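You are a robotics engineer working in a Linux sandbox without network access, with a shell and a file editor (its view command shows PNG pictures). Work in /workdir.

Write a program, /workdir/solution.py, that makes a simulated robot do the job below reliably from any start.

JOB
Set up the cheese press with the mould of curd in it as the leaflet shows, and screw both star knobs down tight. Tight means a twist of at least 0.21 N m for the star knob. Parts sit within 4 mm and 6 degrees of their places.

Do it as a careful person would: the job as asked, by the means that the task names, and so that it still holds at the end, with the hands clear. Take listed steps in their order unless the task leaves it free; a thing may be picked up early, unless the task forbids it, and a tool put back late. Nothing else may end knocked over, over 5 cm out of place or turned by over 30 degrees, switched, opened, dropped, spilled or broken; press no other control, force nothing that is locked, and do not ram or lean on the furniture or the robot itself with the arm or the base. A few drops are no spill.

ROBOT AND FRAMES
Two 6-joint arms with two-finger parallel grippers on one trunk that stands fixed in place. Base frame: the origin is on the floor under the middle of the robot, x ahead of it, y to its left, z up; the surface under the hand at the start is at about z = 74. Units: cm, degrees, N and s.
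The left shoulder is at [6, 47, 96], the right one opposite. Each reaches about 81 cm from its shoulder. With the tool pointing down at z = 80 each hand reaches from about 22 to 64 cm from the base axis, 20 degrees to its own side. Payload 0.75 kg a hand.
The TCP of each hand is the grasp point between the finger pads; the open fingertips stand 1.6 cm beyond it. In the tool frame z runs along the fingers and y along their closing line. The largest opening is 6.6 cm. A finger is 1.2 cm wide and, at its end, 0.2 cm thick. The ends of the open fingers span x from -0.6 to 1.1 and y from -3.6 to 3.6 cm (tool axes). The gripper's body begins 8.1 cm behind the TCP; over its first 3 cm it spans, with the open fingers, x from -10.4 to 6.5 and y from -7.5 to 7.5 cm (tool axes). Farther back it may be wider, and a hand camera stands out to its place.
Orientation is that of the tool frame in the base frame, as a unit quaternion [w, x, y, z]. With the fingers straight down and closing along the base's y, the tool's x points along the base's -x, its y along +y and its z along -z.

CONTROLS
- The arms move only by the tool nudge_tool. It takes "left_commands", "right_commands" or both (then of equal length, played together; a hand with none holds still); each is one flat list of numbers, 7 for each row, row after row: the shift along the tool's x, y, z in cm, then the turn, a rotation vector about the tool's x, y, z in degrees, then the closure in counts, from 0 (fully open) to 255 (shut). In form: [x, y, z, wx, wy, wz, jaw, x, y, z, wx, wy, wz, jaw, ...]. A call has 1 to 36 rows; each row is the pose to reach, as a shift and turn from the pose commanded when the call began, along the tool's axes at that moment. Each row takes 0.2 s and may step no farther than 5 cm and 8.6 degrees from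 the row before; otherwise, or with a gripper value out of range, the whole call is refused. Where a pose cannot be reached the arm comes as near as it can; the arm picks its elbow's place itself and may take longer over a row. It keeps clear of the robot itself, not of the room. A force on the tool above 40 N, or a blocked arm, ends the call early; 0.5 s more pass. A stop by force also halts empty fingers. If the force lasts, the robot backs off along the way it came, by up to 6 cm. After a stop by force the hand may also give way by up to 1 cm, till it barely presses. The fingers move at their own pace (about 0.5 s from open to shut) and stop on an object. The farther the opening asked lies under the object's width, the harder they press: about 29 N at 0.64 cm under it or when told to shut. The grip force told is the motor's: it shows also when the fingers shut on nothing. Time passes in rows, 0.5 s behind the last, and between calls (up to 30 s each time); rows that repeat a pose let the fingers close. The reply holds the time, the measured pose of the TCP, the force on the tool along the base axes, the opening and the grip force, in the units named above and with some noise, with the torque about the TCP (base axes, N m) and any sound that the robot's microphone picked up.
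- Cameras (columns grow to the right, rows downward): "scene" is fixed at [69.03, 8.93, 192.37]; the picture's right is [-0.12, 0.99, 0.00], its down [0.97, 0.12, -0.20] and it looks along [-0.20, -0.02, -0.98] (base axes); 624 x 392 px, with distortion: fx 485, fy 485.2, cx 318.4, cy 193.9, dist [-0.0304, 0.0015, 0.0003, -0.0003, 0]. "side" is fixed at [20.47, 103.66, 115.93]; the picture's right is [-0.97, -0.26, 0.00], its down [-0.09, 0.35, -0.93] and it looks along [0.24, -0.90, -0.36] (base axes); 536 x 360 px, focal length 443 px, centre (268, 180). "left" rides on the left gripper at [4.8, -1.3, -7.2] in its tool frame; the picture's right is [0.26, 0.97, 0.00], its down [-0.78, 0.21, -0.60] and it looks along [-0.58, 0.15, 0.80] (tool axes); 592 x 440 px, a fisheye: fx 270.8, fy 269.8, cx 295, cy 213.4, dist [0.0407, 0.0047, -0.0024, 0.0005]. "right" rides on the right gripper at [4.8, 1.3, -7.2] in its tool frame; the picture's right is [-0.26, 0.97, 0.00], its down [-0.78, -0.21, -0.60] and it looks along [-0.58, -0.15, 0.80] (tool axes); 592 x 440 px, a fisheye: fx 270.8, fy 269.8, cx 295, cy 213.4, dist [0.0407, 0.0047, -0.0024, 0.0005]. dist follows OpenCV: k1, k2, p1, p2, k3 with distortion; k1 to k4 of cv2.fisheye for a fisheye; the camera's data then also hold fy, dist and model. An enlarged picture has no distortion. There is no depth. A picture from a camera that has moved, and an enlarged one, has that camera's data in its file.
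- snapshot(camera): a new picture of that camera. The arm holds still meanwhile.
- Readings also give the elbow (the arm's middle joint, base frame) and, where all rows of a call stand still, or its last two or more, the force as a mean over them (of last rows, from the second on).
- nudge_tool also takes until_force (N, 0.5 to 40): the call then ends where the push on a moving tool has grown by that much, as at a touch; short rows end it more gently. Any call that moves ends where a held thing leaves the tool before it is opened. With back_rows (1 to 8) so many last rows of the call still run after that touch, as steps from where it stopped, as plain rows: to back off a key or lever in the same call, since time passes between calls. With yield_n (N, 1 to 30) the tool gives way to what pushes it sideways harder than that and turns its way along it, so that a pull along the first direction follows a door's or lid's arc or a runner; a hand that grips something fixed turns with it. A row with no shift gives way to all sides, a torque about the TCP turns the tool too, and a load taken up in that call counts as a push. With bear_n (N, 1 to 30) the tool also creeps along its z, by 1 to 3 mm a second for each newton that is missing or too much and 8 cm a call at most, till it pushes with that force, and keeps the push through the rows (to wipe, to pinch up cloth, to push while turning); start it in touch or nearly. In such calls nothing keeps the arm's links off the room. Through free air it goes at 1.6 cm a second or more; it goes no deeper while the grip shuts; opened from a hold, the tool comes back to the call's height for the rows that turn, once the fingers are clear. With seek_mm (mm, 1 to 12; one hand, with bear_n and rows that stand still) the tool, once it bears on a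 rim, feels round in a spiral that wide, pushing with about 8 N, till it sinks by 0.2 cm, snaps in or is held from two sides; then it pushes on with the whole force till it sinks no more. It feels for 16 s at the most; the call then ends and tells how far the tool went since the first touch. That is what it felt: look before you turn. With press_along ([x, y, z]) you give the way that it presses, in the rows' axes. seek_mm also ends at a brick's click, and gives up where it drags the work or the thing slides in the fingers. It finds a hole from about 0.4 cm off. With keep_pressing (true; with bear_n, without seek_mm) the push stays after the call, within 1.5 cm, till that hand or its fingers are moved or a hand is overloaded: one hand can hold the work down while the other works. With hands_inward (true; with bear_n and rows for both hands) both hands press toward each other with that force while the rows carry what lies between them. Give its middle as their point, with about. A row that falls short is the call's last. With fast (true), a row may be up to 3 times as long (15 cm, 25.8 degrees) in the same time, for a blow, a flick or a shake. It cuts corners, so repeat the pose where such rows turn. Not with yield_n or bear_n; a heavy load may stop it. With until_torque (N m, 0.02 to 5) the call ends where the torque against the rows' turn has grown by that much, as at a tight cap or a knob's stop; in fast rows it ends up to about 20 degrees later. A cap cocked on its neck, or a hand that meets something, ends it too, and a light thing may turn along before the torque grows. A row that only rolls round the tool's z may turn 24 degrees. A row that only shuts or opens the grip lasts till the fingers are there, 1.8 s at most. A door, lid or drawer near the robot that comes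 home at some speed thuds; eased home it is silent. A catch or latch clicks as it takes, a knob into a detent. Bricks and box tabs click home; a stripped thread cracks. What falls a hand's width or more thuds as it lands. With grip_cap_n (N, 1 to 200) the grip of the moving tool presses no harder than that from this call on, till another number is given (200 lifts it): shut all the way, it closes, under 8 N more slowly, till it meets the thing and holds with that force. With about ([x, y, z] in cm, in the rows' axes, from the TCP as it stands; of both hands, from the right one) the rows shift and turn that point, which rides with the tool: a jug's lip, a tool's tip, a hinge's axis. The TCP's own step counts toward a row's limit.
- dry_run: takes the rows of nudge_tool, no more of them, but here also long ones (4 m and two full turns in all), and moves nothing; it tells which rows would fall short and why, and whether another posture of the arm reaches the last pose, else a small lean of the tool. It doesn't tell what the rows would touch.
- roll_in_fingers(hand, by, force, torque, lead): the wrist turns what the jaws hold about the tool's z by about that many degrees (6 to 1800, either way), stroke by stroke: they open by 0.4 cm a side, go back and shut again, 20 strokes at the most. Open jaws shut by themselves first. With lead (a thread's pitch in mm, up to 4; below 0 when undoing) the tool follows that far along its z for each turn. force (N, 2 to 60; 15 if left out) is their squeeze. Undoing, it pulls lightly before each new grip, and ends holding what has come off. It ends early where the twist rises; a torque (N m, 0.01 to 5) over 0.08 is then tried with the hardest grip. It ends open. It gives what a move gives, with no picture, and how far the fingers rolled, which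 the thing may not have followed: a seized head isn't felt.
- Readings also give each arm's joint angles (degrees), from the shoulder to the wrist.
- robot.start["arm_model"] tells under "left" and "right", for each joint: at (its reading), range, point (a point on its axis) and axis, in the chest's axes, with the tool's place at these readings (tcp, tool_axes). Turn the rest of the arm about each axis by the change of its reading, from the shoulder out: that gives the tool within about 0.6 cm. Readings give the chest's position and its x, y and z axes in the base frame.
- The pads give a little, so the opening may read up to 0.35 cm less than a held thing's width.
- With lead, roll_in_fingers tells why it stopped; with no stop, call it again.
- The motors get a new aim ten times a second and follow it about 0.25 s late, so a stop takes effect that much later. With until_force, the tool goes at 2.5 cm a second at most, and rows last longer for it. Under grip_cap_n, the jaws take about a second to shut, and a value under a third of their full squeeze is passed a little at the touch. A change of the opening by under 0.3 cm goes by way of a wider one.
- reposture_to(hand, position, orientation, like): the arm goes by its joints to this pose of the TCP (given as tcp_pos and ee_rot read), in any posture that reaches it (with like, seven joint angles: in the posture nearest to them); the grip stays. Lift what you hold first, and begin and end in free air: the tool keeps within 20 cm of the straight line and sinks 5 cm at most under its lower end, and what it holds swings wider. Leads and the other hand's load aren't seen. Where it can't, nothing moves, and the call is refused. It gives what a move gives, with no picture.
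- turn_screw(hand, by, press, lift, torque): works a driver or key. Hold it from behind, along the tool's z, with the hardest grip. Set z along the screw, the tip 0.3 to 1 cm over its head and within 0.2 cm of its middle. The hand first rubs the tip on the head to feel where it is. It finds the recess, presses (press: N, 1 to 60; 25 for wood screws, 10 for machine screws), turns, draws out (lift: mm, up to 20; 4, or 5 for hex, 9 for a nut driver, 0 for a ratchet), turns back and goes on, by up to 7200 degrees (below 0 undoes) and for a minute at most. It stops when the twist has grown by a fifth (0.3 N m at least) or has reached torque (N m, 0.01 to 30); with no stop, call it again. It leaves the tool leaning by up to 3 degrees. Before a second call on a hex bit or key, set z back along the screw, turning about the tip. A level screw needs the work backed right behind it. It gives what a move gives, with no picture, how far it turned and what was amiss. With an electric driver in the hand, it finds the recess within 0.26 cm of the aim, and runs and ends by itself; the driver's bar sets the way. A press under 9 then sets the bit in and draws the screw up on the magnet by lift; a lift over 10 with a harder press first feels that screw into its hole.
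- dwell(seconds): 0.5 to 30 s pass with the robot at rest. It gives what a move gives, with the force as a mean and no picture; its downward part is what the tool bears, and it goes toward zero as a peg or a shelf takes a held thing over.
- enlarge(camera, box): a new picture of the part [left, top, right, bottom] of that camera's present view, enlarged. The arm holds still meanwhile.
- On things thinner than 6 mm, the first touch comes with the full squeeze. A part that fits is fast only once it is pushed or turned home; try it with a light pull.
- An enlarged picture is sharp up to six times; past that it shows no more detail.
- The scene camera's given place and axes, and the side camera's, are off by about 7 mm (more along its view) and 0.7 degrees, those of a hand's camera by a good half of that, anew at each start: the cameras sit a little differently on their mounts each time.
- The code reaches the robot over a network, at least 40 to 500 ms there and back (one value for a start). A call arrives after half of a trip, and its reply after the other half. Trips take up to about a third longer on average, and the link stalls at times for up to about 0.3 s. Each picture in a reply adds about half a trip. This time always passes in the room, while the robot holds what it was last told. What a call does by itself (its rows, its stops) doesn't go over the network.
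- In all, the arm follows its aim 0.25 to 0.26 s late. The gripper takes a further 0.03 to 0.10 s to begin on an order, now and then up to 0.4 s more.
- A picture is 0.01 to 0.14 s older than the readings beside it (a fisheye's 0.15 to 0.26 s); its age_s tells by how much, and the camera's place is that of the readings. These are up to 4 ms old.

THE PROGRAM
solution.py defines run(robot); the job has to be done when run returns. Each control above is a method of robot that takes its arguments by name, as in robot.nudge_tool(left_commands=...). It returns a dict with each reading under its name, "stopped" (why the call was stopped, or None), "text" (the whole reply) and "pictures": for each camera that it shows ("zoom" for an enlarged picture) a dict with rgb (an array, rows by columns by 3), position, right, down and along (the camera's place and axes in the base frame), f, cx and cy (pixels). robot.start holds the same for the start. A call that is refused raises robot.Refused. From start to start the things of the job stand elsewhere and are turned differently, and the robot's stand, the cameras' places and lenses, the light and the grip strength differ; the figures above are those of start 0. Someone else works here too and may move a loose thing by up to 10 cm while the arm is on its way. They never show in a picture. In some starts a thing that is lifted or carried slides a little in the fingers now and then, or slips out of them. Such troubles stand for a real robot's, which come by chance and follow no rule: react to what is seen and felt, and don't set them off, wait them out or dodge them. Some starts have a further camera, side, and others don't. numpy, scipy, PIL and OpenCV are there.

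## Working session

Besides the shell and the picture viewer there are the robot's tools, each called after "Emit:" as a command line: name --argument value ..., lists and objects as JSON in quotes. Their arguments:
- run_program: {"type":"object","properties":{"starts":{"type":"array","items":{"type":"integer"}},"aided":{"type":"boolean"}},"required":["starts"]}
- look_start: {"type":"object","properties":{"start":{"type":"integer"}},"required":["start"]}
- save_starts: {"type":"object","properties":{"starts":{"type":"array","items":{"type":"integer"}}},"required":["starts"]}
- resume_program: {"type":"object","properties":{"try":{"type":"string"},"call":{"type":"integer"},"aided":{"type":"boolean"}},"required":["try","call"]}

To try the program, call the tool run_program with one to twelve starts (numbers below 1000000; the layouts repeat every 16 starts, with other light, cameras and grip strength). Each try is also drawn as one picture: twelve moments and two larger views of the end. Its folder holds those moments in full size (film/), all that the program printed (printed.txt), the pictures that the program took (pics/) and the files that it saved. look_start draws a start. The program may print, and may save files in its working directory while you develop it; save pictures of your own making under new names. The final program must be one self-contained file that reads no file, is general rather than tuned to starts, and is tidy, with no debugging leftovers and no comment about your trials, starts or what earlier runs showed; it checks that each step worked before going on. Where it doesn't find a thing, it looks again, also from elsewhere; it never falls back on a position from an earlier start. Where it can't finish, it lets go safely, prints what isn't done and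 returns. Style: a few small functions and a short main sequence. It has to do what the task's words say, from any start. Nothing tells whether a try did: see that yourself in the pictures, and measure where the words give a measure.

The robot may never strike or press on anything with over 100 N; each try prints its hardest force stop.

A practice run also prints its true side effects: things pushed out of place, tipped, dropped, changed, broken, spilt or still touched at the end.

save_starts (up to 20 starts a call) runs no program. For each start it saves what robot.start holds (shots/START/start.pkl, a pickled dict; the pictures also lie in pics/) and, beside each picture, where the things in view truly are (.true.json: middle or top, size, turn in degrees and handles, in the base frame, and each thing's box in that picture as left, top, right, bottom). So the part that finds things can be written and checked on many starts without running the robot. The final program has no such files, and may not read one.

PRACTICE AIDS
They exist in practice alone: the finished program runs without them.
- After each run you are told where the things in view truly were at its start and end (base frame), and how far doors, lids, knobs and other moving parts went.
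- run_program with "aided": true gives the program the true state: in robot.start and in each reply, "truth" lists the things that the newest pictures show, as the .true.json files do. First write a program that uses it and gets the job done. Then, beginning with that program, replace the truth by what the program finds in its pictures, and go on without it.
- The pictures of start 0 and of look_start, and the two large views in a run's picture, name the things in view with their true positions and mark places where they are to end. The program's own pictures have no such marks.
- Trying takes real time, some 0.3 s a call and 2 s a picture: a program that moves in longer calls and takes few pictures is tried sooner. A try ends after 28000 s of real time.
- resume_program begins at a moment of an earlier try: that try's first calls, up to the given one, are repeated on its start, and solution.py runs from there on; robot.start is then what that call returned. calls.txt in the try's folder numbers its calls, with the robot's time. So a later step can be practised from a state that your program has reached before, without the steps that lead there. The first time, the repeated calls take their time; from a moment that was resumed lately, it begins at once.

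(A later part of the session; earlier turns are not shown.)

```bash
cd /workdir; cat src/d_vision.py src/e_table.py; cat dev/rec.py; cat dev/build.py; cat dev/show.sh
```

```text
# ---------------------------------------------------------------- pictures

def blur(image, sigma):
    return cv2.GaussianBlur(image, (0, 0), sigma)


class View:
    """A picture, with the lens and the pose of its camera; the pose is corrected `like` that of another."""

    def __init__(self, picture, like=None):
        self.rgb = np.ascontiguousarray(picture["rgb"][..., :3])
        axes = np.array([picture["right"], picture["down"], picture["along"]]).T
        self.told = pose(picture["position"], Rotation.from_matrix(axes).as_matrix())
        self.pose = like.pose @ inv(like.told) @ self.told if like else self.told
        self.focal = np.array([picture["f"], picture.get("fy", picture["f"])])
        self.centre = np.array([picture["cx"], picture["cy"]])
        self.fisheye = picture.get("model") == "fisheye"
        self.dist = picture.get("dist", [0] * 5)
        self.size = np.array(self.rgb.shape[1::-1])

    def project(self, points):
        X, k = (points - self.pose[:3, 3]) @ self.pose[:3, :3], self.dist
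        if self.fisheye:
            r = np.hypot(X[..., :1], X[..., 1:2])
            t = np.arctan2(r, X[..., 2:])
            xy = X[..., :2] * t * np.polyval([*k[3::-1], 1], np.minimum(t * t, 2.5)) / np.maximum(r, 1e-9)
        else:
            xy = X[..., :2] / np.maximum(X[..., 2:], 1e-3)
            r2 = (xy * xy).sum(-1, keepdims=True)
            skew = np.array([k[3], k[2]])
            xy = xy * (np.polyval([k[4], k[1], k[0], 1], np.minimum(r2, 2)) + 2 * (xy @ skew)[..., None]) + r2 * skew
        return xy * self.focal + self.centre

    def shows(self, pixels, border=3):
        inside = np.all((pixels > border) & (pixels < self.size - 1 - border), -1)
        return inside & (norm(pixels - self.centre, axis=-1) < 1.15 * self.focal[0]) if self.fisheye else inside

    def frame(self, points, border=4):
        """The box of the picture that holds these points."""
        pixels = self.project(points)
        box = np.r_[pixels.min(0) - border, pixels.max(0) + border]
        return np.clip(box, 0, np.tile(self.size, 2)).astype(int).tolist()


def sample(image, pixels):
    flat = np.float32(pixels).reshape(len(pixels), -1, 2)
    return cv2.remap(image, flat, None, cv2.INTER_LINEAR, borderMode=cv2.BORDER_REPLICATE).reshape(
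        pixels.shape[:-1] + image.shape[2:])


# ---------------------------------------------------------------- fitting shapes to pictures

def visible_edges(bodies, view, others, most=450):
    """Points and directions of the edges of placed shapes that a view shows."""
    eye = view.pose[:3, 3]
    points = np.concatenate([carry(T, shape.edges[:, :3]) for shape, T in bodies])
    tangents = np.concatenate([shape.edges[:, 3:6] @ T[:3, :3].T for shape, T in bodies])
    points += np.concatenate([shape.edges[:, 6:] for shape, _ in bodies]) * unit(np.cross(tangents, points - eye))
    keep = view.shows(view.project(points)) & (norm(np.cross(tangents, unit(points - eye)), axis=1) > 0.15)
    nearness = keep / norm(points - eye, axis=1) ** 2
    keep &= np.arange(len(keep)) * 0.618 % 1 * nearness.sum() < 1.5 * most * nearness
    keep[keep] = in_sight(points[keep], eye, [*others, *[(shape, T, -0.03) for shape, T in bodies]])
    return points[keep], tangents[keep]


def edge_profiles(view, points, tangents, moves, span, detail):
    """How strongly the picture shows each edge when moved across itself, step by step.

    Also gives the steps by which each of the moves carries each edge.
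    """
    pixels = view.project(points)
    along = unit(view.project(points + 0.01 * tangents) - pixels)
    across = along[:, ::-1] * [1, -1]
    slopes = np.stack([((view.project(carry(M, points)) - pixels) * across).sum(1) for M in moves], 1) * 100
    depth = norm(points - view.pose[:3, 3], axis=1) / view.focal[0]
    step = max(0.8, detail / np.median(depth), np.percentile(norm(slopes, axis=1), 85) * span / 20)
    grid = (np.arange(-22, 23)[:, None, None] * across[:, None, None]
            + np.array([-1.5, 0, 1.5])[:, None] * along[:, None, None])
    shrink = min(1.0, 1.5 / step)
    image = np.log(np.float32(view.rgb) + 20)
    image = blur(cv2.resize(image, None, fx=shrink, fy=shrink, interpolation=cv2.INTER_AREA), 0.6 * step * shrink)
    colours = sample(image, (pixels[:, None, None] + step * grid + 0.5) * shrink - 0.5)
    mean = colours.mean(2)
    strength = norm(mean[:, 2:] - mean[:, :-2], axis=-1)
    crosswise = norm(colours[:, 1:-1, 2] - colours[:, 1:-1, 0], axis=-1) / 1.5
    strength = np.maximum(strength - 0.7 * crosswise, 0)
    return strength, slopes / step


def edge_peaks(strength):
    """For each step of a profile the nearest edge, and a score that peaks at clear edges."""
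    left, mid, right = strength[:, :-2], strength[:, 1:-1], strength[:, 2:]
    rival = cv2.dilate(np.float32(mid), np.ones((1, 7)))
    weight = np.where((mid >= left) & (mid > right) & (mid > 0.3 * rival), mid ** 2 / (mid ** 2 + 0.07 ** 2), 0)
    place = np.arange(-20, 21) + np.clip((right - left) / (2 * (2 * mid - left - right) + 1e-6), -0.5, 0.5)
    score = np.zeros_like(mid)
    nearest = np.zeros_like(mid)
    for offset in range(-3, 4):
        there = np.roll(place, offset, 1)
        value = np.roll(weight, offset, 1) * np.exp(-0.5 * ((there - np.arange(-20, 21)) / 1.2) ** 2)
        nearest = np.where(value > score, there, nearest)
        score = np.maximum(score, value)
    return score, nearest


def best_shift(score, slopes, start, span):
    """The move, in units of its spread, that lays most edges on edges of the picture."""
    rows, count = np.arange(len(score)) * 41, slopes.shape[1]
    weight = min(1.0, 150 / len(score))
    tries = RANDOM.normal(size=(1500, count)) * span / 2.5
    tries[0] = 0
    for scale in (0.12, 0.07, 0.04, 0.02, 0):
        steps = np.rint(tries @ slopes.T).astype(int)
        merit = weight * np.where(abs(steps) <= 20, score.ravel()[rows + np.clip(steps, -20, 20) + 20], 0).sum(1)
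        best = tries[np.argsort(0.7 * ((tries + start) ** 2).sum(1) - merit)[:12]]
        tries = np.r_[best, np.repeat(best, 30, 0) + RANDOM.normal(size=(360, count)) * span * scale]
    return best[0]


def settle(score, nearest, slopes, start, move):
    """Refines a move by least squares; also gives each edge's score and the move's covariance."""
    rows = np.arange(len(score))
    for _ in range(6):
        steps = slopes @ move
        index = np.clip(np.rint(steps).astype(int), -20, 20) + 20
        weight = score[rows, index] * min(1.0, 150 / len(score))
        normal = slopes.T @ (slopes * weight[:, None]) + np.eye(len(move))
        move = np.linalg.solve(normal, slopes.T @ (weight * nearest[rows, index]) - start)
    return move, score[rows, index], inv(normal)


class Fit:
    """The motion that lays the edges of some placed shapes on those in the pictures.

    `spread` says how far they may be off, along and about the axes of the pose `frame`, as six
    numbers or as a covariance; `others` lists what may stand in front of them.
    """

    def __init__(self, bodies, spread, frame, views, others=()):
        basis = np.diag(spread)[np.nonzero(spread)] if np.ndim(spread) == 1 else np.linalg.cholesky(spread).T
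        moved = lambda units: frame @ motion(units @ basis) @ inv(frame)
        detail, total = max(shape.detail for shape, _ in bodies), np.zeros(len(basis))
        self.change, self.match, self.count, self.covariance = np.eye(4), 0.0, 0, basis.T @ basis
        for span in (3, 1, 0.33, 0.1):
            placed = [(shape, self.change @ T) for shape, T in bodies]
            moves = moved(total + 0.01 * np.eye(len(basis))) @ inv(self.change)
            seen = [(view, *visible_edges(placed, view, others)) for view in views]
            found = [edge_profiles(*edges, moves, span, detail) for edges in seen if len(edges[1]) > 3]
            if not found:
                self.change, self.match, self.count = np.eye(4), 0.0, 0
                break
            strength, slopes = map(np.concatenate, zip(*found))
            score, nearest = edge_peaks(strength)
            move, scores, covariance = settle(score, nearest, slopes, total, best_shift(score, slopes, total, span))
            total = total + move
            self.change, self.match, self.count = moved(total), scores.mean(), len(scores)
            self.covariance = basis.T @ covariance @ basis
            if np.percentile(norm(slopes, axis=1), 85) * span < 15:
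                break
        self.pose = self.change @ bodies[0][1]


# ---------------------------------------------------------------- the table as a map

def wood(rgb):
    r, g, b = np.moveaxis(blur(np.float32(rgb), 1.0) + 1, -1, 0)
    hue = (g - b) / np.maximum(r - b, 1)
    return (r > 90) & (r - b > 0.17 * r) & (hue > 0.25) & (hue < 0.66)


def grain(rgb, valid):
    """The fine pattern of the wood, freed of light and shade."""
    weight = np.float32(valid)
    mean = lambda image, sigma: blur(image * weight, sigma) / np.maximum(blur(weight, sigma), 1e-3)
    light = np.log(np.float32(rgb[..., 1]) + rgb[..., 2] + 20)
    detail = mean(light, 0.9) - mean(light, 4.5)
    return np.clip(detail / np.sqrt(mean(detail * detail, 9) + 0.004 ** 2), -2, 2) * weight


def from_above(view, image, corner, cells, cell):
    """The image as it lies on the table, on a grid of cells along x and y."""
    x, y = [start + cell * (4 * np.arange(-1, count // 4 + 2) + 1.5) for start, count in zip(corner, cells)]
    pixels = np.float32(view.project(np.stack(np.broadcast_arrays(x[:, None], y, TABLE), -1)))
    pixels = cv2.resize(pixels, None, fx=4, fy=4)[4:4 + cells[0], 4:4 + cells[1]]
    return cv2.remap(image, pixels, None, cv2.INTER_LINEAR)


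def mosaic(views, images, corner, cells, cell):
    """Joins images made from the views; each cell comes from the view that has it most central."""
    result, best = None, np.zeros(cells, np.float32)
    for view, image in zip(views, images):
        inner = cv2.distanceTransform(np.pad(np.ones(view.size[::-1] - 2, np.uint8), 1), cv2.DIST_L1, 3)
        inner = from_above(view, inner, corner, cells, cell)
        result = image * 0 if result is None else result
        result[inner > best] = image[inner > best]
        best = np.maximum(best, inner)
    return result


def grain_from_above(view, corner, cells, cell):
    valid = cv2.erode(np.uint8(wood(view.rgb)) * 255, np.ones((5, 5)), borderValue=0)
    rgb, valid = [from_above(view, image, corner, cells, cell) for image in (view.rgb, valid)]
    return grain(rgb, valid > 250)


def patch_offset(patch, window):
    """Where a patch of grain lies in a window, from its middle, and how sharply."""
    used = np.float32(patch != 0)
    energy = cv2.matchTemplate(window * window, used, cv2.TM_CCORR) + 0.05 * used.sum()
    fit = cv2.matchTemplate(window, patch, cv2.TM_CCORR) / np.sqrt((patch * patch).sum() * energy)
    i, j = np.unravel_index(fit.argmax(), fit.shape)
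    if fit[i, j] < 0.45 or min(i, j) == 0 or max(i, j) == len(fit) - 1:
        return None
    q = fit[i - 1:i + 2, j - 1:j + 2]
    mixed = (q[2, 0] + q[0, 2] - q[0, 0] - q[2, 2]) / 4
    curve = np.array([[2 * q[1, 1] - q[0, 1] - q[2, 1], mixed], [mixed, 2 * q[1, 1] - q[1, 0] - q[1, 2]]])
    values, vectors = np.linalg.eigh(curve)
    if values[0] < 1e-4:
        return None
    fine = np.linalg.solve(curve, np.array([q[2, 1] - q[0, 1], q[1, 2] - q[1, 0]]) / 2)
    sharpness = (vectors * np.sqrt(values * used.mean() * 4 / (1.05 - fit[i, j]))).T
    return np.array([i, j]) - len(fit) // 2 + np.clip(fine, -1.5, 1.5), sharpness


def agreed_motion(A, b, spread):
    """Solves the pairs of equations A x = b that agree; gives x, its covariance and their count."""
    prior = np.diag(1 / np.square(spread))
    AA, Ab = np.einsum("nik,nil->nkl", A, A), np.einsum("nik,ni->nk", A, b)
    picks = RANDOM.integers(0, len(A), (400, 3))
    tries = np.linalg.solve(AA[picks].sum(1) + prior, Ab[picks].sum(1)[..., None])[..., 0]
    misses = ((A @ tries.T - b[..., None]) ** 2).sum(1)
    x = tries[(np.minimum(misses, 4).sum(0) + 0.5 * (tries @ prior * tries).sum(1)).argmin()]
    for _ in range(8):
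        misses = ((A @ x - b) ** 2).sum(1)
        weight = 1 / (1 + misses) ** 2
        normal = (AA * weight[:, None, None]).sum(0) + prior
        x = np.linalg.solve(normal, weight @ Ab)
    return x, inv(normal), (misses < 2).sum()


class TableMap:
    """The wood grain as the scene camera sees it."""
    CORNER, CELLS, CELL = np.array([12.0, -72.0]), (780, 1440), 0.1

    def __init__(self, views):
        grid = self.CORNER, self.CELLS, self.CELL
        self.grain = mosaic(views, (grain_from_above(view, *grid) for view in views), *grid)

    def matches(self, view, size, reach, shrink):
        """Places on the table as the view has them, their offsets on the map and their weights."""
        eye, height = view.pose[:2, 3], view.pose[2, 3] - TABLE
        span = min(20 + 0.7 * height, 40)
        middle = (eye + 0.4 * span * view.pose[:2, 2] - self.CORNER) / self.CELL
        low, high = [np.clip(middle + k * span / self.CELL, 0, self.CELLS).astype(int) for k in (-1, 1)]
        corner = self.CORNER + low * self.CELL
        seen = grain_from_above(view, corner, high - low, self.CELL)
        known = self.grain[low[0]:high[0], low[1]:high[1]]
        if shrink > 1:
            seen, known = [blur(image, 0.6 * shrink)[::shrink, ::shrink] for image in (seen, known)]
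        cell = self.CELL * shrink
        n, m = int(size / cell), int(reach / cell)
        known, found = np.pad(known, m), []
        for i, j in itertools.product(*[range(0, count - n, n * 3 // 4) for count in seen.shape]):
            patch = seen[i:i + n, j:j + n]
            if np.count_nonzero(patch) < 0.4 * n * n:
                continue
            place = corner + (np.array([i, j]) + np.argwhere(patch).mean(0)) * cell
            match = norm(place - eye) < 4.5 * height and patch_offset(patch, known[i:i + n + 2 * m, j:j + n + 2 * m])
            if match:
                found.append((place, match[0] * cell, match[1] / cell))
        return [np.array(column) for column in zip(*found)]

    def locate(self, view, rough):
        """Corrects the pose of a view. Gives its covariance (base axes), or None and no change."""
        first = view.pose
        spread = [1.5] * 3 + [4.5] * 3 if rough else [0.5] * 3 + [1.2] * 3
        for stage in [(8, 5, 2)] * rough + [(7, 1.8, 2), (5, 0.7, 1)] + [(5, 0.4, 1)] * rough:
            found = self.matches(view, *stage)
            if not found or len(found[0]) < 6:
                view.pose = first
                return None
            places, offsets, weights = found
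            rays = np.c_[places, np.full(len(places), TABLE)] - view.pose[:3, 3]
            moves = [np.broadcast_to(axis, rays.shape) for axis in np.eye(3)]
            moves = np.stack(moves + [np.radians(np.cross(axis, rays)) for axis in np.eye(3)], -1)
            slopes = moves[:, :2] - (rays[:, :2] / rays[:, 2:])[..., None] * moves[:, 2:]
            x, covariance, count = agreed_motion(weights @ slopes, (weights @ offsets[..., None])[..., 0], spread)
            view.pose = pose(view.pose[:3, 3]) @ motion(x) @ pose(axes=view.pose[:3, :3])
        if count < 8:
            view.pose = first
            return None
        return covariance


import pickle, time, traceback
np.set_printoptions(precision=2,suppress=True,linewidth=200)
LOG=[]; OUT=open('log.txt','w'); CALLS=[0]
def note(*a):
    if a[0]=='STEP': return checkpoint(a[2],a[1])
    print('%3d'%CALLS[0],*[round(float(x),2) if isinstance(x,(float,np.floating)) else x for x in a],file=OUT,flush=True)
class Rec:
    def __init__(s,robot): s.r=robot; s.start=robot.start; s.Refused=robot.Refused; s.keep('start',{},robot.start)
    def keep(s,n,k,r):
        d={a:b for a,b in r.items() if a not in('pictures','arm_model')}
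        d['pictures']={c:{a:b for a,b in p.items() if a!='rgb'} for c,p in r.get('pictures',{}).items()}
        LOG.append((n,k,d))
    def __getattr__(s,n):
        def f(**k):
            t=time.time(); r=getattr(s.r,n)(**k); CALLS[0]+=1; r['wall']=time.time()-t; s.keep(n,k,r)
            if r.get('stopped'): note('STOPPED',n,r['stopped'])
            for l in r.get('text','').splitlines():
                if 'sound' in l or 'short' in l or 'heard' in l: note('TEXT',l[:200])
            return r
        return f
def spy(owner,name,after):
    f=owner[name] if isinstance(owner,dict) else getattr(owner,name)
    def g(*a,**k):
        r=f(*a,**k); after(r,*a,**k); return r
    owner.__setitem__(name,g) if isinstance(owner,dict) else setattr(owner,name,g)
SHAPES={id(k.shape):n for n,k in KINDS.items()}; FITS=[]
def _fit(r,s,bodies,spread,frame,views,others=()):
    n=SHAPES.get(id(bodies[0][0]),'fingers')
    if len(views)<6 or n=='base':
        note('  fit',n,'match',s.match,'n',s.count,'moved',between(frame,s.change@frame),'sd',np.sqrt(np.diag(s.covariance)))
        FITS.append((CALLS[0],n,bodies[0][1],s.pose,[v.pose for v in views]))
spy(Fit,'__init__',_fit)
_add=Calibration.add
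def add(s,j,T,noise):
    m=between(s.forward(j),T); _add(s,j,T,noise); note('  calib miss',m,'left',between(s.forward(j),T),'noise',noise[[0,3]])
Calibration.add=add
spy(TableMap,'locate',lambda r,s,v,rough: r is None and note('  locate failed',rough))
spy(Arm,'settle',lambda r,s,goal,point=np.eye(4),*a,**k: note('  settled',s.miss(goal,point)))
spy(Arm,'move',lambda r,s,goal,*a,**k: note('  moved',s.miss(goal,s.load.grip if s.load else np.eye(4)),'F',s.reply[s.side+'_contact_force']))
spy(Arm,'open_to',lambda r,s,w: note('  jaw',w,'->',s.width))
spy(Survey,'find',lambda r,s,k,*a: r[0]<1.75 and note('  find',k.name,r[0],r[1] and r[1].pose[:3,3]))
spy(Room,'search',lambda r,s,*a: note('survey',' '.join('%s(%.1f,%.1f,%.1f,%.0f)'%(t.name.split()[-1][:4],*t.pose[:3,3],heading(t.pose)) for t in s.things)))
spy(globals(),'plan_move',lambda p,*a: note('PLAN',p.thing.name,p.thing.pose[:3,3],p.arm.side,'lean',180-slant(p.grip),'cost',p.cost,'grip',p.grip[:3,3],'to',p.seat.pose[:3,3]))
spy(globals(),'lower',lambda r,arm,seat: note('LOWER',r,(arm.pose@arm.load.grip-seat.pose)[:3,3],'elbow',arm.joints[2],'F',arm.reply[arm.side+'_contact_force'][2]))
spy(globals(),'put',lambda r,room,arm,seat,*a: (note('PUT',sum(t.seated for t in room.things)),tell(seat)))
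class Pk(pickle.Pickler):
    def persistent_id(s,o):
        if isinstance(o,Rec): return ('robot',0)
        if isinstance(o,TableMap): return ('map',0)
        if isinstance(o,Kind): return ('kind',o.name)
        if isinstance(o,Shape): return ('shape',SHAPES[id(o)])
        if isinstance(o,type) and globals().get(o.__name__) is o and o.__module__==Room.__module__: return ('class',o.__name__)
def checkpoint(room,tag='',**more):
    room.scene.rgb=None
    for a in room.arms: a.reply={k:v for k,v in a.reply.items() if k!='pictures'}
    Pk(open('state%d.pkl'%CALLS[0],'wb')).dump((room,more)); note('CHECKPOINT',CALLS[0],tag)
    if not hasattr(room.map,'saved'): room.map.saved=1; np.save('map.npy',np.float16(room.map.grain))
def restore(robot,folder,call):
    m=TableMap.__new__(TableMap); m.grain=np.float32(np.load(f'/workdir/runs/{folder}/map.npy'))
    class U(pickle.Unpickler):
        def persistent_load(s,p): return robot if p[0]=='robot' else m if p[0]=='map' else KINDS[p[1]] if p[0]=='kind' else KINDS[p[1]].shape if p[0]=='shape' else globals()[p[1]]
    CALLS[0]=call; return U(open(f'/workdir/runs/{folder}/state{call}.pkl','rb')).load()[0]
main=run
def run(robot):
    robot=Rec(robot)
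    try: main(robot)
    except Exception: note(traceback.format_exc()); print(traceback.format_exc()[-300:])
    finally: pickle.dump((LOG,FITS),open('log.pkl','wb')); note('cpu',time.process_time(),'sim',max(r.get('time',0) for _,_,r in LOG))
def truths(): return next((r['truth'] for _,_,r in LOG[::-1] if 'truth' in r),[])
def tell(seat):
    T=[t for t in truths() if norm(np.subtract(t['centre'],seat.pose[:3,3])*[1,1,.3])<3.5]
    if T: note('TRUTH',[(t['name'].split()[-1],t['centre'],t['yaw'],t['tilt']) for t in T])
import glob,sys,re
src=''.join(open(f).read() for f in sorted(glob.glob('/workdir/src/*.py')))
open('/workdir/dev/lib.py','w').write(src+'\ndef note(*a): pass\n')
if sys.argv[1:]==['-']:
    src=re.sub(r'(?m)^ *note\(.*\n','',src); assert 'note(' not in src
    open('/workdir/solution.py','w').write(src.rstrip('\n')+'\n')
elif len(sys.argv)>1:
    open('/workdir/solution.py','w').write(src.rstrip('\n')+'\n\n\n'+''.join(open('/workdir/dev/'+a).read() for a in sys.argv[1:]))
#!/bin/bash
# show.sh [run folder] [extra grep -v patterns]
d=${1:-$(ls -d /workdir/runs/* | tail -1)}; shift
grep -v -e 'calib miss' -e 'fit base' "$@" $d/log.txt | sed 's/  */ /g; s/ sd \[.*//; s/\[ /[/g; s/ \]/]/g' | cut -c1-170
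```

```bash
cd /workdir; ls runs; for d in runs/02[1-5]*; do [ -f $d/log.txt ] && awk -v d=$(basename $d) '/ PLAN /{p=$3" "$4} /LOWER False/{print d, p, $0}' $d/log.txt | sed 's/  */ /g; s/\[ /[/g' ; done | awk '{print}' | cut -c1-150 | head -120
```

```text
002_start0
004_start0
005_start0
006_start0
007_start0
008_start0
008_start16
009_start0
009_start16
010_start0
010_start1
010_start10
010_start11
010_start2
010_start3
010_start4
010_start5
010_start6
010_start7
010_start8
010_start9
011_start0
012_start0
013_start0
014_start0
015_start0
016_start0
017_start0
017_start5
018_start0
018_start11
018_start2
018_start4
018_start5
018_start8
019_start2
019_start4
019_start5
019_start8
020_start4
020_start5
020_start8
021_start1
021_start10
021_start12
021_start13
021_start14
021_start15
021_start6
021_start9
022_start32
022_start33
022_start34
022_start35
022_start36
022_start37
022_start39
022_start40
022_start41
022_start43
022_start46
022_start47
023_start0
023_start1
023_start10
023_start12
023_start13
023_start2
023_start4
023_start6
024_start51
024_start54
025_start0
025_start10
025_start13
025_start2
025_start5
025_start8
021_start10 follower [150 LOWER False [0.13 0.42 1.67] elbow 47.8 F 8.3
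021_start10 spring [378 LOWER False [-0.03 0.15 1.36] elbow 64.0 F 5.7
021_start10 washer [491 LOWER False [0.15 0.02 1.48] elbow 55.6 F 4.5
021_start10 washer [501 LOWER False [0.03 -0.07 1.5 ] elbow 56.5 F 7.1
021_start12 cross bar 272 LOWER False [0. 0. 6.78] elbow 63.8 F 12.1
021_start12 cross bar 281 LOWER False [-0.17 -0.14 6.78] elbow 64.6 F 9.8
021_start13 spring [57.27 390 LOWER False [-0.02 0.04 4.71] elbow 55.3 F 6.4
021_start13 spring [57.27 397 LOWER False [-0.22 0.02 4.76] elbow 57.4 F 5.8
021_start13 spring [57.27 406 LOWER False [-0.04 0.26 4.67] elbow 56.1 F 5.7
021_start13 spring [57.27 417 LOWER False [0.1 -0.19 4.68] elbow 56.1 F 6.0
021_start13 spring [57.27 423 LOWER False [0.21 0.02 4.76] elbow 64.7 F 6.6
021_start13 spring [57.27 434 LOWER False [-0.17 0.16 4.72] elbow 64.7 F 3.3
021_start13 spring [57.27 447 LOWER False [0.12 -0.23 4.68] elbow 64.5 F 4.9
021_start13 spring [57.27 460 LOWER False [-0.12 -0.2 4.69] elbow 66.4 F 5.3
021_start13 spring [57.27 474 LOWER False [0.09 0.23 2.77] elbow 68.5 F -0.7
021_start14 cross bar 237 LOWER False [0.11 -0.09 6.64] elbow 35.0 F 8.9
021_start14 cross bar 243 LOWER False [-0.07 0.21 6.79] elbow 39.8 F 12.3
021_start14 cross bar 253 LOWER False [0.14 0.3 6.74] elbow 36.7 F 8.7
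021_start14 spring [302 LOWER False [0.04 0.09 4.67] elbow 50.8 F 3.3
021_start14 spring [315 LOWER False [-0.08 -0.07 4.43] elbow 55.4 F 0.7
021_start14 spring [324 LOWER False [-0.13 0.22 4.69] elbow 55.0 F 3.2
021_start14 spring [329 LOWER False [0.16 -0.02 4.54] elbow 54.3 F 2.6
021_start14 spring [337 LOWER False [0.24 0.37 4.68] elbow 53.4 F 3.2
021_start14 spring [347 LOWER False [-0.33 0.23 4.56] elbow 56.3 F 5.4
021_start14 spring [31. 423 LOWER False [0.1 0.07 4.45] elbow 53.1 F -0.5
021_start14 washer [473 LOWER False [0.08 0.27 1.48] elbow 55.9 F 7.9
021_start15 cross bar 209 LOWER False [-0.08 -0.06 6.77] elbow 53.1 F 11.1
021_start15 cross bar 221 LOWER False [-0.13 0.02 6.78] elbow 53.9 F 8.6
021_start15 cross bar 229 LOWER False [0.14 0.18 6.72] elbow 53.2 F 7.4
021_start15 cross bar 236 LOWER False [-0.2 -0.18 6.7 ] elbow 52.7 F 10.2
021_start15 cross bar 248 LOWER False [0.08 -0.26 6.74] elbow 50.7 F 7.6
021_start15 cross bar 254 LOWER False [0.04 0.43 6.78] elbow 52.4 F 11.3
021_start15 cross bar 260 LOWER False [-0.28 -0.03 6.77] elbow 51.6 F 11.0
021_start15 cross bar 266 LOWER False [-0.2 0.23 6.77] elbow 51.6 F 12.0
021_start15 cross bar 278 LOWER False [0.25 -0.04 6.77] elbow 48.8 F 7.9
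021_start15 cross bar 289 LOWER False [-0.05 -0.27 6.71] elbow 48.3 F 8.8
021_start15 cross bar 301 LOWER False [0.19 -0.16 6.77] elbow 47.1 F 5.2
021_start15 cross bar 305 LOWER False [-0. -0.01 6.7 ] elbow 47.5 F 8.8
021_start15 cross bar 342 LOWER False [-0.08 -0.06 6.77] elbow 53.6 F 10.8
021_start15 cross bar 350 LOWER False [-0.17 0.16 6.71] elbow 55.1 F 8.4
021_start15 cross bar 357 LOWER False [0.13 0.13 6.74] elbow 52.3 F 10.0
021_start15 cross bar 363 LOWER False [-0.11 -0.06 6.72] elbow 53.2 F 8.6
021_start15 cross bar 369 LOWER False [0.16 -0.14 6.7 ] elbow 49.8 F 8.6
021_start15 cross bar 375 LOWER False [0.05 0.27 6.76] elbow 51.8 F 12.5
021_start15 cross bar 385 LOWER False [-0.23 -0.07 6.76] elbow 50.6 F 10.3
021_start15 cross bar 391 LOWER False [-0.23 0.18 6.69] elbow 50.6 F 10.2
021_start15 cross bar 403 LOWER False [0.34 0. 6.78] elbow 46.6 F 5.9
021_start15 cross bar 415 LOWER False [0.04 -0.09 6.78] elbow 45.8 F 8.3
021_start15 cross bar 424 LOWER False [0.22 -0.25 6.75] elbow 44.6 F 6.4
021_start15 cross bar 432 LOWER False [0.1 0.02 6.73] elbow 44.4 F 7.6
021_start15 cross bar 471 LOWER False [-0.02 -0.08 6.78] elbow 53.6 F 11.0
021_start15 cross bar 480 LOWER False [-0.08 -0.01 6.75] elbow 54.0 F 7.7
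021_start15 cross bar 485 LOWER False [0.16 0.05 6.74] elbow 51.8 F 10.0
021_start15 cross bar 489 LOWER False [-0.04 -0.19 6.71] elbow 52.2 F 9.5
021_start15 cross bar 495 LOWER False [0.21 -0.07 6.7 ] elbow 50.2 F 4.3
021_start15 cross bar 507 LOWER False [-0. 0.18 6.81] elbow 51.9 F 5.2
021_start15 cross bar 515 LOWER False [-0.21 0. 6.76] elbow 50.5 F 10.7
021_start15 cross bar 524 LOWER False [-0.17 0.31 6.7 ] elbow 51.5 F 9.1
021_start15 cross bar 530 LOWER False [0.3 0. 6.74] elbow 47.6 F 6.4
021_start15 cross bar 537 LOWER False [-0.11 -0.38 6.74] elbow 47.8 F 4.7
021_start15 cross bar 543 LOWER False [0.22 -0.18 6.74] elbow 45.9 F 5.4
021_start15 cross bar 547 LOWER False [-0.06 0.02 6.72] elbow 46.9 F 7.5
021_start15 cross bar 589 LOWER False [-0.08 0.06 6.73] elbow 54.4 F 13.1
021_start15 cross bar 595 LOWER False [-0.1 0.08 6.73] elbow 54.6 F 15.3
021_start15 cross bar 601 LOWER False [0.1 0.22 6.74] elbow 52.7 F 11.4
021_start15 cross bar 607 LOWER False [-0.06 -0.06 6.74] elbow 53.4 F 12.8
021_start15 cross bar 616 LOWER False [0.2 -0.23 6.72] elbow 49.5 F 14.6
021_start15 cross bar 622 LOWER False [-0.03 0.36 6.75] elbow 51.1 F 12.3
021_start15 cross bar 632 LOWER False [-0.26 -0.1 6.73] elbow 51.3 F 8.2
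021_start15 cross bar 643 LOWER False [-0.29 0.21 6.7 ] elbow 50.9 F 10.6
021_start15 cross bar 648 LOWER False [0.25 0.03 6.7 ] elbow 47.6 F 5.2
021_start15 cross bar 660 LOWER False [0. -0.24 6.68] elbow 46.8 F 4.4
021_start15 cross bar 667 LOWER False [0.25 -0.23 6.75] elbow 45.8 F 7.4
021_start15 cross bar 674 LOWER False [0.06 0.02 6.73] elbow 45.1 F 12.8
021_start15 cross bar 724 LOWER False [0.18 -0.01 6.81] elbow 54.9 F 8.2
021_start15 cross bar 732 LOWER False [-0.03 0.14 6.74] elbow 55.9 F 8.1
021_start15 cross bar 740 LOWER False [0.04 0.11 6.77] elbow 55.7 F 12.1
021_start15 cross bar 746 LOWER False [-0.06 -0.13 6.7 ] elbow 56.0 F 11.1
021_start15 cross bar 753 LOWER False [0.03 -0.08 6.76] elbow 54.9 F 10.9
021_start15 cross bar 759 LOWER False [0.04 0.4 6.71] elbow 56.9 F 12.9
021_start15 cross bar 770 LOWER False [-0.25 0.08 6.75] elbow 55.5 F 11.3
021_start15 cross bar 776 LOWER False [-0.19 0.21 6.72] elbow 55.9 F 10.0
021_start15 cross bar 781 LOWER False [0.26 0.1 6.71] elbow 52.9 F 3.7
021_start15 cross bar 788 LOWER False [-0.07 -0.32 6.77] elbow 52.8 F 7.2
021_start15 cross bar 799 LOWER False [0.17 -0.29 6.76] elbow 50.8 F 12.5
021_start15 cross bar 805 LOWER False [-0.04 0.08 6.68] elbow 53.4 F 8.7
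021_start15 cross bar 853 LOWER False [0.02 0.03 6.79] elbow 52.4 F 10.5
021_start15 cross bar 861 LOWER False [-0.02 -0.05 5. ] elbow 57.8 F 3.0
021_start15 cross bar 873 LOWER False [0.85 0.04 1.02] elbow 76.6 F 17.6
021_start15 cross bar 922 LOWER False [0.05 0. 6.74] elbow 53.0 F 12.0
021_start15 cross bar 934 LOWER False [0.7 -0.06 1.22] elbow 65.1 F 18.6
021_start9 cross bar 205 LOWER False [-0.19 0.06 6.78] elbow 49.3 F 13.9
022_start32 spring [65.7 319 LOWER False [0.06 -0.06 2.61] elbow 73.4 F 6.5
022_start33 spring [331 LOWER False [0.09 0.04 4.59] elbow 52.8 F 3.5
022_start34 spring [335 LOWER False [0.18 0.04 2.93] elbow 88.0 F 1.1
022_start37 cross bar 288 LOWER False [-0.2 0.15 6.82] elbow 52.2 F 10.2
022_start37 cross bar 300 LOWER False [-0.09 -0.03 6.88] elbow 51.8 F 3.6
022_start37 cross bar 310 LOWER False [-0.19 0.12 6.82] elbow 50.7 F 12.3
022_start37 cross bar 316 LOWER False [0.15 -0.23 6.95] elbow 51.7 F 11.2
022_start37 spring [397 LOWER False [0.01 0.09 2.63] elbow 59.2 F 1.8
022_start37 spring [405 LOWER False [0.11 0.17 1.13] elbow 70.4 F 3.0
022_start39 cross bar 287 LOWER False [0.23 -0.08 6.57] elbow 52.6 F 2.5
022_start39 washer [476 LOWER False [0.03 0. 1.1 ] elbow 59.6 F 4.9
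022_start40 pressing block 175 LOWER False [-0.1 -0.08 3.24] elbow 75.0 F 8.1
022_start41 washer [376 LOWER False [0.03 -0. 0.95] elbow 74.5 F 2.8
022_start41 washer [417 LOWER False [0.13 -0.02 1.53] elbow 56.2 F 7.1
022_start41 washer [422 LOWER False [-0.03 -0. 1.71] elbow 55.6 F 4.7
022_start41 washer [433 LOWER False [-0.14 0.12 1.65] elbow 55.6 F 4.2
022_start41 washer [441 LOWER False [0.22 0.05 1.43] elbow 53.5 F 4.1
022_start41 washer [451 LOWER False [0.1 0.1 1.68] elbow 51.0 F 5.0
022_start41 washer [459 LOWER False [-0.22 0.01 1.71] elbow 52.6 F 6.2
022_start41 washer [470 LOWER False [0.07 -0.22 1.65] elbow 54.8 F 4.1
022_start41 washer [479 LOWER False [-0.08 -0.28 1.62] elbow 55.0 F 6.6
022_start41 washer [489 LOWER False [0.02 0.14 1.6 ] elbow 49.7 F 7.9
022_start41 washer [497 LOWER False [0.3 0.17 1.74] elbow 45.8 F 6.4
022_start46 spring [283 LOWER False [0.28 0.03 2.76] elbow 59.9 F 5.7
022_start46 washer [388 LOWER False [0.1 0.27 1.6 ] elbow 53.7 F 6.8
025_start10 spring [403 LOWER False [0.1 0.14 3.26] elbow 63.2 F 1.1
025_start10 spring [412 LOWER False [-0.06 -0.05 4.39] elbow 60.5 F 5.0
025_start10 spring [421 LOWER False [-0.07 0.09 4.52] elbow 59.3 F 6.8
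```

```bash
cd /workdir; dev/show.sh runs/025_start10 | awk '$1>=385 && $1<=425' | cut -c1-150; echo ======; dev/show.sh runs/022_start37 | awk '$1>=385 && $1<=415' | cut -c1-150
```

```text
385 moved [0.07 0.1 0.16 -0.12 -0.35 -0.19] F [-7.3, -0.7, 2.4]
385 settled [0.07 0.1 0.16 -0.12 -0.35 -0.19]
386 moved [-0.06 -0.01 0.01 -0.14 -0.08 -0.21] F [-6.4, -1.3, 2.0]
386 settled [-0.06 -0.01 0.01 -0.14 -0.08 -0.21]
387 jaw 0 -> 1.41
388 moved [-0.18 -0.13 -0.52 -0.13 0.59 -0.49] F [7.0, 0.9, -2.6]
391 fit spring match 0.67 n 73 moved [0.01 0.04 0.05 -1.73 -0.9 -0.07]
391 fit spring match 0.78 n 56 moved [0.23 -0.04 -0.03 -1.55 4.68 -0.12]
393 PRESS 0.69 363 True [-0.01 -0.04 0. 0. 0. 0.]
396 fit spring match 0.74 n 55 moved [-0. 0. -0.03 0.48 -0.13 -0.05]
396 fit spring match 0.77 n 57 moved [-0.01 0. -0.03 0.47 -0.48 -0.17]
397 moved [0.02 -0.07 -0.29 -0.16 -0.12 -0.14] F [1.9, 1.2, 2.8]
400 fit spring match 0.74 n 55 moved [-0.03 0.02 -0.02 0.4 0.47 -0.04]
400 fit spring match 0.77 n 58 moved [-0.01 0.02 -0.02 0.35 -0.33 -0.1]
401 settled [-0.05 0.03 0.27 0.68 -0.28 0.15]
403 moved [-0.1 -0.14 -1.21 -1.02 0.56 0.12] F [8.5, 11.5, 1.1]
403 LOWER False [0.1 0.14 3.26] elbow 63.2 F 1.1
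404 moved [-0.1 0.11 -0.29 -0.09 0.34 0.24] F [-0.9, -0.5, -2.5]
407 fit spring match 0.74 n 55 moved [-0.02 0.01 -0.11 -0.49 0.04 0.04]
407 fit spring match 0.76 n 63 moved [-0.37 0.05 0.03 0.07 1.02 0.47]
411 settled [-0. -0.04 0.23 0.05 0.8 0.07]
412 LOWER False [-0.06 -0.05 4.39] elbow 60.5 F 5.0
413 moved [-0.05 -0.01 -0.32 0.15 0.33 0.09] F [0.1, -0.7, -3.4]
416 fit spring match 0.76 n 55 moved [0.02 0.01 0.05 0.74 -0.42 -0.02]
416 fit spring match 0.76 n 54 moved [0.02 0.01 0.04 0.7 -1.14 -0.09]
420 settled [-0.05 0.03 0.47 -0.53 -1.23 -0.05]
421 LOWER False [-0.07 0.09 4.52] elbow 59.3 F 6.8
422 moved [0.14 -0.08 -0.29 -0.55 -0.08 -0.09] F [2.9, 2.0, -1.6]
425 fit spring match 0.75 n 54 moved [0. 0.01 0.03 0.61 -0.42 -0.02]
425 fit spring match 0.76 n 65 moved [-0.33 0.05 0.02 0.29 1.78 0.52]
======
385 fit spring match 0.72 n 91 moved [0.05 0.11 0.05 -0.72 -1.39 0.02]
385 fit spring match 0.69 n 83 moved [0.02 0.13 0.07 -1.48 -1.42 -0.2]
386 moved [-0.08 -0.01 0.03 -0.16 -0.12 0.34] F [-8.2, -5.6, -3.1]
389 fit spring match 0.71 n 90 moved [0.09 0.09 0.02 -0.37 -1.83 0.06]
389 fit spring match 0.72 n 90 moved [0.07 0.09 0.04 -0.67 -2.78 -0.01]
395 settled [0.01 -0.03 -0.51 -0.75 0.4 -0.06]
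397 moved [-0.01 -0.09 -0.58 -0.26 0.37 -0.18] F [7.6, 5.3, 1.8]
397 LOWER False [0.01 0.09 2.63] elbow 59.2 F 1.8
398 moved [0.01 0.14 0.57 0.35 -0.27 0.11] F [-6.7, -4.6, -4.1]
401 fit spring match 0.73 n 84 moved [0.23 0.02 0.06 -0.43 3.84 0.19]
401 fit spring match 0.74 n 84 moved [0.02 0.11 0.08 -2.13 -4.59 0.05]
402 moved [0.02 -0.02 -0.22 0.1 0.11 0.2] F [8.0, 5.1, 1.7]
402 settled [0.02 -0.02 -0.22 0.1 0.11 0.2]
404 moved [-0.09 -0.1 -0.51 -0.37 0.47 -0.07] F [9.5, 5.8, 1.9]
405 moved [-0.11 -0.17 -0.58 -0.75 0.73 0.03] F [2.8, 3.5, 3.0]
405 LOWER False [0.11 0.17 1.13] elbow 70.4 F 3.0
406 moved [-0.02 -0.11 -0.01 -0.15 0.16 -0.3] F [0.0, 0.5, -3.3]
409 fit spring match 0.75 n 88 moved [-0.02 0.12 0.13 -1.34 -0.65 -0.05]
409 fit spring match 0.75 n 85 moved [-0.07 0.11 0.16 -1.35 -1.02 -0.01]
410 moved [0. 0.12 0.03 0.08 -0.03 0.3] F [-7.2, -5.2, -2.2]
411 settled [-0.02 0.01 -0.01 0.02 -0.13 0.03]
413 moved [-0.11 -0.01 -0.34 -0.42 0.36 0.07] F [4.9, 3.3, -0.5]
414 moved [0.03 0.03 -0.38 -0.3 0.19 0.33] F [1.2, 0.3, 2.1]
415 moved [-0.11 -0.07 -0.56 -0.34 0.39 0.12] F [-0.5, -2.2, 7.9]
415 LOWER True [0.11 0.07 0.06] elbow 63.8 F 7.9
```

```bash
cd /workdir; dev/show.sh runs/022_start41 | awk '$1>=355 && $1<=440' | cut -c1-150; echo; dev/show.sh runs/022_start41 | awk '$1>=495 && $1<=530' | cut -c1-150
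```

```text
356 moved [-0.17 0.02 -0.79 -0.08 0.71 -0.08] F [0.3, 1.3, -2.4]
357 moved [-0.06 0.07 -0.23 0.16 0.15 -0.11] F [-2.8, -0.5, 1.5]
357 settled [-0.06 0.07 -0.23 0.16 0.15 -0.11]
358 jaw 0 -> 2.6
359 moved [-0.03 -0.09 -0.49 -0.13 0.38 0.15] F [1.2, -0.1, -4.3]
362 fit washer match 0.78 n 105 moved [0.05 -0.01 0.1 -0.84 -0.09 0.02]
362 fit washer match 0.78 n 105 moved [0.05 -0.01 0.1 -0.99 -0.08 0.24]
364 PRESS 0.7 283 True [-0. 0.01 0. 0. 0. 0.01]
367 fit washer match 0.79 n 105 moved [0.01 -0. 0.07 -0.95 0.03 0.04]
367 fit washer match 0.78 n 105 moved [0. 0. 0.09 -1.06 0.14 0.2]
368 moved [0.06 0.03 0.02 0.15 -0.03 0.24] F [0.8, 0.9, 1.8]
371 fit washer match 0.78 n 105 moved [0.01 -0. 0.02 -0.94 0.11 0.06]
371 fit washer match 0.77 n 105 moved [0.01 -0. 0.03 -0.93 0.13 0.08]
375 settled [0.03 -0.01 0.44 0.65 -0.21 -0.17]
376 LOWER False [0.03 -0. 0.95] elbow 74.5 F 2.8
377 moved [-0.02 -0.01 0.15 0.06 -0.14 -0.21] F [4.4, 6.7, 0.8]
380 fit washer match 0.79 n 105 moved [0.02 -0.02 0.08 -0.96 0.02 0.05]
380 fit washer match 0.78 n 105 moved [0.01 -0.02 0.09 -1.02 0.11 0.21]
386 settled [0.07 0.04 -0.13 -0.19 -0.03 0.01]
388 moved [0.02 -0.04 -0.34 -0.22 0.26 -0.09] F [4.8, 6.4, 2.8]
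388 LOWER True [-0.02 0.04 -0.16] elbow 78.8 F 2.8
389 jaw 4.4 -> 4.42
390 moved [0.03 0.02 -0.44 -0.32 0.25 -0.03] F [0.2, -0.8, -4.1]
393 fit washer match 0.84 n 131 moved [0.03 0.11 -0.08 0.17 0.24 -0.47]
393 fit washer match 0.86 n 132 moved [0.02 0.11 -0.07 0.33 0.37 -0.66]
393 PUT 10
393 CHECKPOINT 393 washer
393 PLAN washer [62.13 -30.9 75.8] right lean 50.0 cost 27.23 grip [-0.44 0.44 1.18] to [42.53 13.4 94.95]
394 jaw 4.4 -> 4.42
398 fit washer match 0.63 n 146 moved [0.03 -0.04 0. 0. 0. 0.]
398 fit washer match 0.63 n 146 moved [0.03 -0.04 0. 0. 0. 0.]
399 moved [0.03 -0.2 -0.01 -0.26 0.06 0.17] F [-5.9, -4.0, 2.3]
401 settled [-0.07 0.04 0.14 -0.28 0.18 -0.05]
402 moved [-0.04 -0.02 -0.06 -0.13 0.13 -0.09] F [-6.2, -3.4, 3.2]
402 settled [-0.04 -0.02 -0.06 -0.13 0.13 -0.09]
403 jaw 0 -> 2.68
404 moved [0.13 0.03 -0.01 -0.22 -0.16 0.23] F [4.6, 3.5, -3.8]
407 fit washer match 0.7 n 125 moved [0.12 -0.05 0.17 1.2 -0.18 -0.29]
407 fit washer match 0.69 n 128 moved [0.19 -0.05 0.16 1.24 -0.17 -1.38]
409 PRESS 0.58 244 True [0. 0.01 0. 0. 0. 0.01]
412 fit washer match 0.68 n 125 moved [0.15 -0.05 0.09 1.06 -0.12 -0.17]
412 fit washer match 0.54 n 115 moved [-0.29 0.08 -0.05 3.47 10.97 -0.19]
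413 moved [0.15 -0.07 0.17 0.28 -0.18 -0.17] F [1.2, 1.9, 1.1]
416 fit washer match 0.67 n 121 moved [0.21 -0.12 0.11 1.04 -0.27 -0.07]
416 fit washer match 0.59 n 112 moved [0.24 -0. 0.35 2.79 8.3 -0.2]
416 settled [0.01 -0.05 0.22 0.27 -0.07 -0.24]
417 LOWER False [0.13 -0.02 1.53] elbow 56.2 F 7.1
418 moved [-0.08 0.09 -0.01 0.18 0.01 -0.06] F [0.0, -0.3, -4.7]
421 fit washer match 0.64 n 123 moved [-0.02 -0.05 0.24 1.11 -0.35 -0.17]
421 fit washer match 0.53 n 110 moved [-0.16 0. 0.5 2.95 8.3 -0.22]
421 settled [0.05 0.02 -0.16 0.03 -0.02 0.01]
422 LOWER False [-0.03 -0. 1.71] elbow 55.6 F 4.7
423 moved [0.11 -0.01 0.03 0.08 -0.23 -0.06] F [-0.1, -0.1, -2.6]
426 fit washer match 0.68 n 125 moved [0.14 -0.05 0.2 1.02 -1.63 -0.22]
426 fit washer match 0.68 n 125 moved [0.16 -0.05 0.2 0.97 -1.64 -0.72]
432 settled [-0.01 0.09 -0.14 -0.77 1.23 0.]
433 LOWER False [-0.14 0.12 1.65] elbow 55.6 F 4.2
434 moved [0.08 -0.09 0.69 0.35 -0.06 0.13] F [-5.2, -9.4, -1.4]
437 fit washer match 0.68 n 123 moved [0.13 -0.07 0.14 0.93 -1.74 -0.14]
437 fit washer match 0.7 n 121 moved [0.21 -0.08 0.12 0.99 -1.88 -0.65]
440 settled [-0.06 0.01 -0.26 -0.07 0.39 0.]

496 settled [-0.01 -0.05 -0.02 0.19 -0.03 -0.12]
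497 LOWER False [0.3 0.17 1.74] elbow 45.8 F 6.4
498 moved [-0.07 -0.02 -0.02 -0.24 0.08 0.15] F [5.4, 11.3, -0.2]
501 fit washer match 0.69 n 120 moved [0.17 -0.05 0.14 0.98 -3.45 -0.13]
501 fit washer match 0.69 n 119 moved [0.19 -0.06 0.13 0.97 -3.47 0.02]
503 settled [0.06 0. 0.09 0.63 -0.82 0.07]
505 moved [-0.17 -0.17 -0.11 -0.18 0.53 -0.] F [8.4, 17.5, 0.0]
506 moved [-0.19 -0.15 -0.77 -0.98 0.42 0.21] F [9.7, 15.2, 0.8]
506 LOWER True [0.19 0.15 -0.33] elbow 55.1 F 0.8
507 jaw 4.4 -> 4.41
508 moved [0.02 0.07 -0.27 -0.07 0.06 0.09] F [-0.2, -2.0, -3.3]
511 fit washer match 0.79 n 127 moved [0.02 -0.08 -0. -0.42 -0.26 -0.3]
511 fit washer match 0.8 n 127 moved [0.02 -0.08 0. -0.41 -0.31 -1.49]
511 PUT 11
511 CHECKPOINT 511 washer
511 PLAN star knob [66.9 -22.48 74.] right lean 20.0 cost 33.5 grip [-0.01 0. 2.66] to [39.19 -6.32 96.05]
512 jaw 4.7 -> 4.69
516 fit star knob match 0.88 n 131 moved [0.06 0.02 0. 0. 0. -0.34]
516 fit star knob match 0.88 n 131 moved [0.06 0.02 0. 0. 0. -0.35]
516 fit star knob match 0.88 n 131 moved [0.06 0.02 0. 0. 0. 19.65]
516 fit star knob match 0.88 n 131 moved [0.06 0.02 0. 0. 0. -20.35]
517 moved [0.15 0.06 0.18 0.08 -0.3 0.01] F [-0.5, 0.2, 1.0]
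519 moved [0. -0.1 0.02 -0.11 0.15 0.03] F [12.9, 5.2, -2.3]
519 settled [0. -0.1 0.02 -0.11 0.15 0.03]
520 moved [0.14 0.01 0.21 -0.07 -0.35 0.13] F [-7.7, -2.2, 3.6]
521 settled [-0.02 0.07 0.19 -0.14 -0.17 0.23]
522 jaw 0 -> 3.16
523 moved [-0.08 -0.16 -0.12 -0.01 -0.02 -0.31] F [-0.9, -0.5, -2.4]
526 fit star knob match 0.8 n 147 moved [0.03 -0.02 0.06 -0.46 0.38 2.53]
526 fit star knob match 0.81 n 147 moved [0.03 -0.02 0.06 -0.48 0.38 2.65]
526 fit star knob match 0.34 n 135 moved [-0.23 0.01 0.26 -1.03 -5.14 5.47]
526 fit star knob match 0.29 n 133 moved [-0.17 -0.04 0.19 1.48 -4.88 1.62]
528 PRESS 0.73 273 True [0. 0.01 0. 0. 0. 0.03]
```

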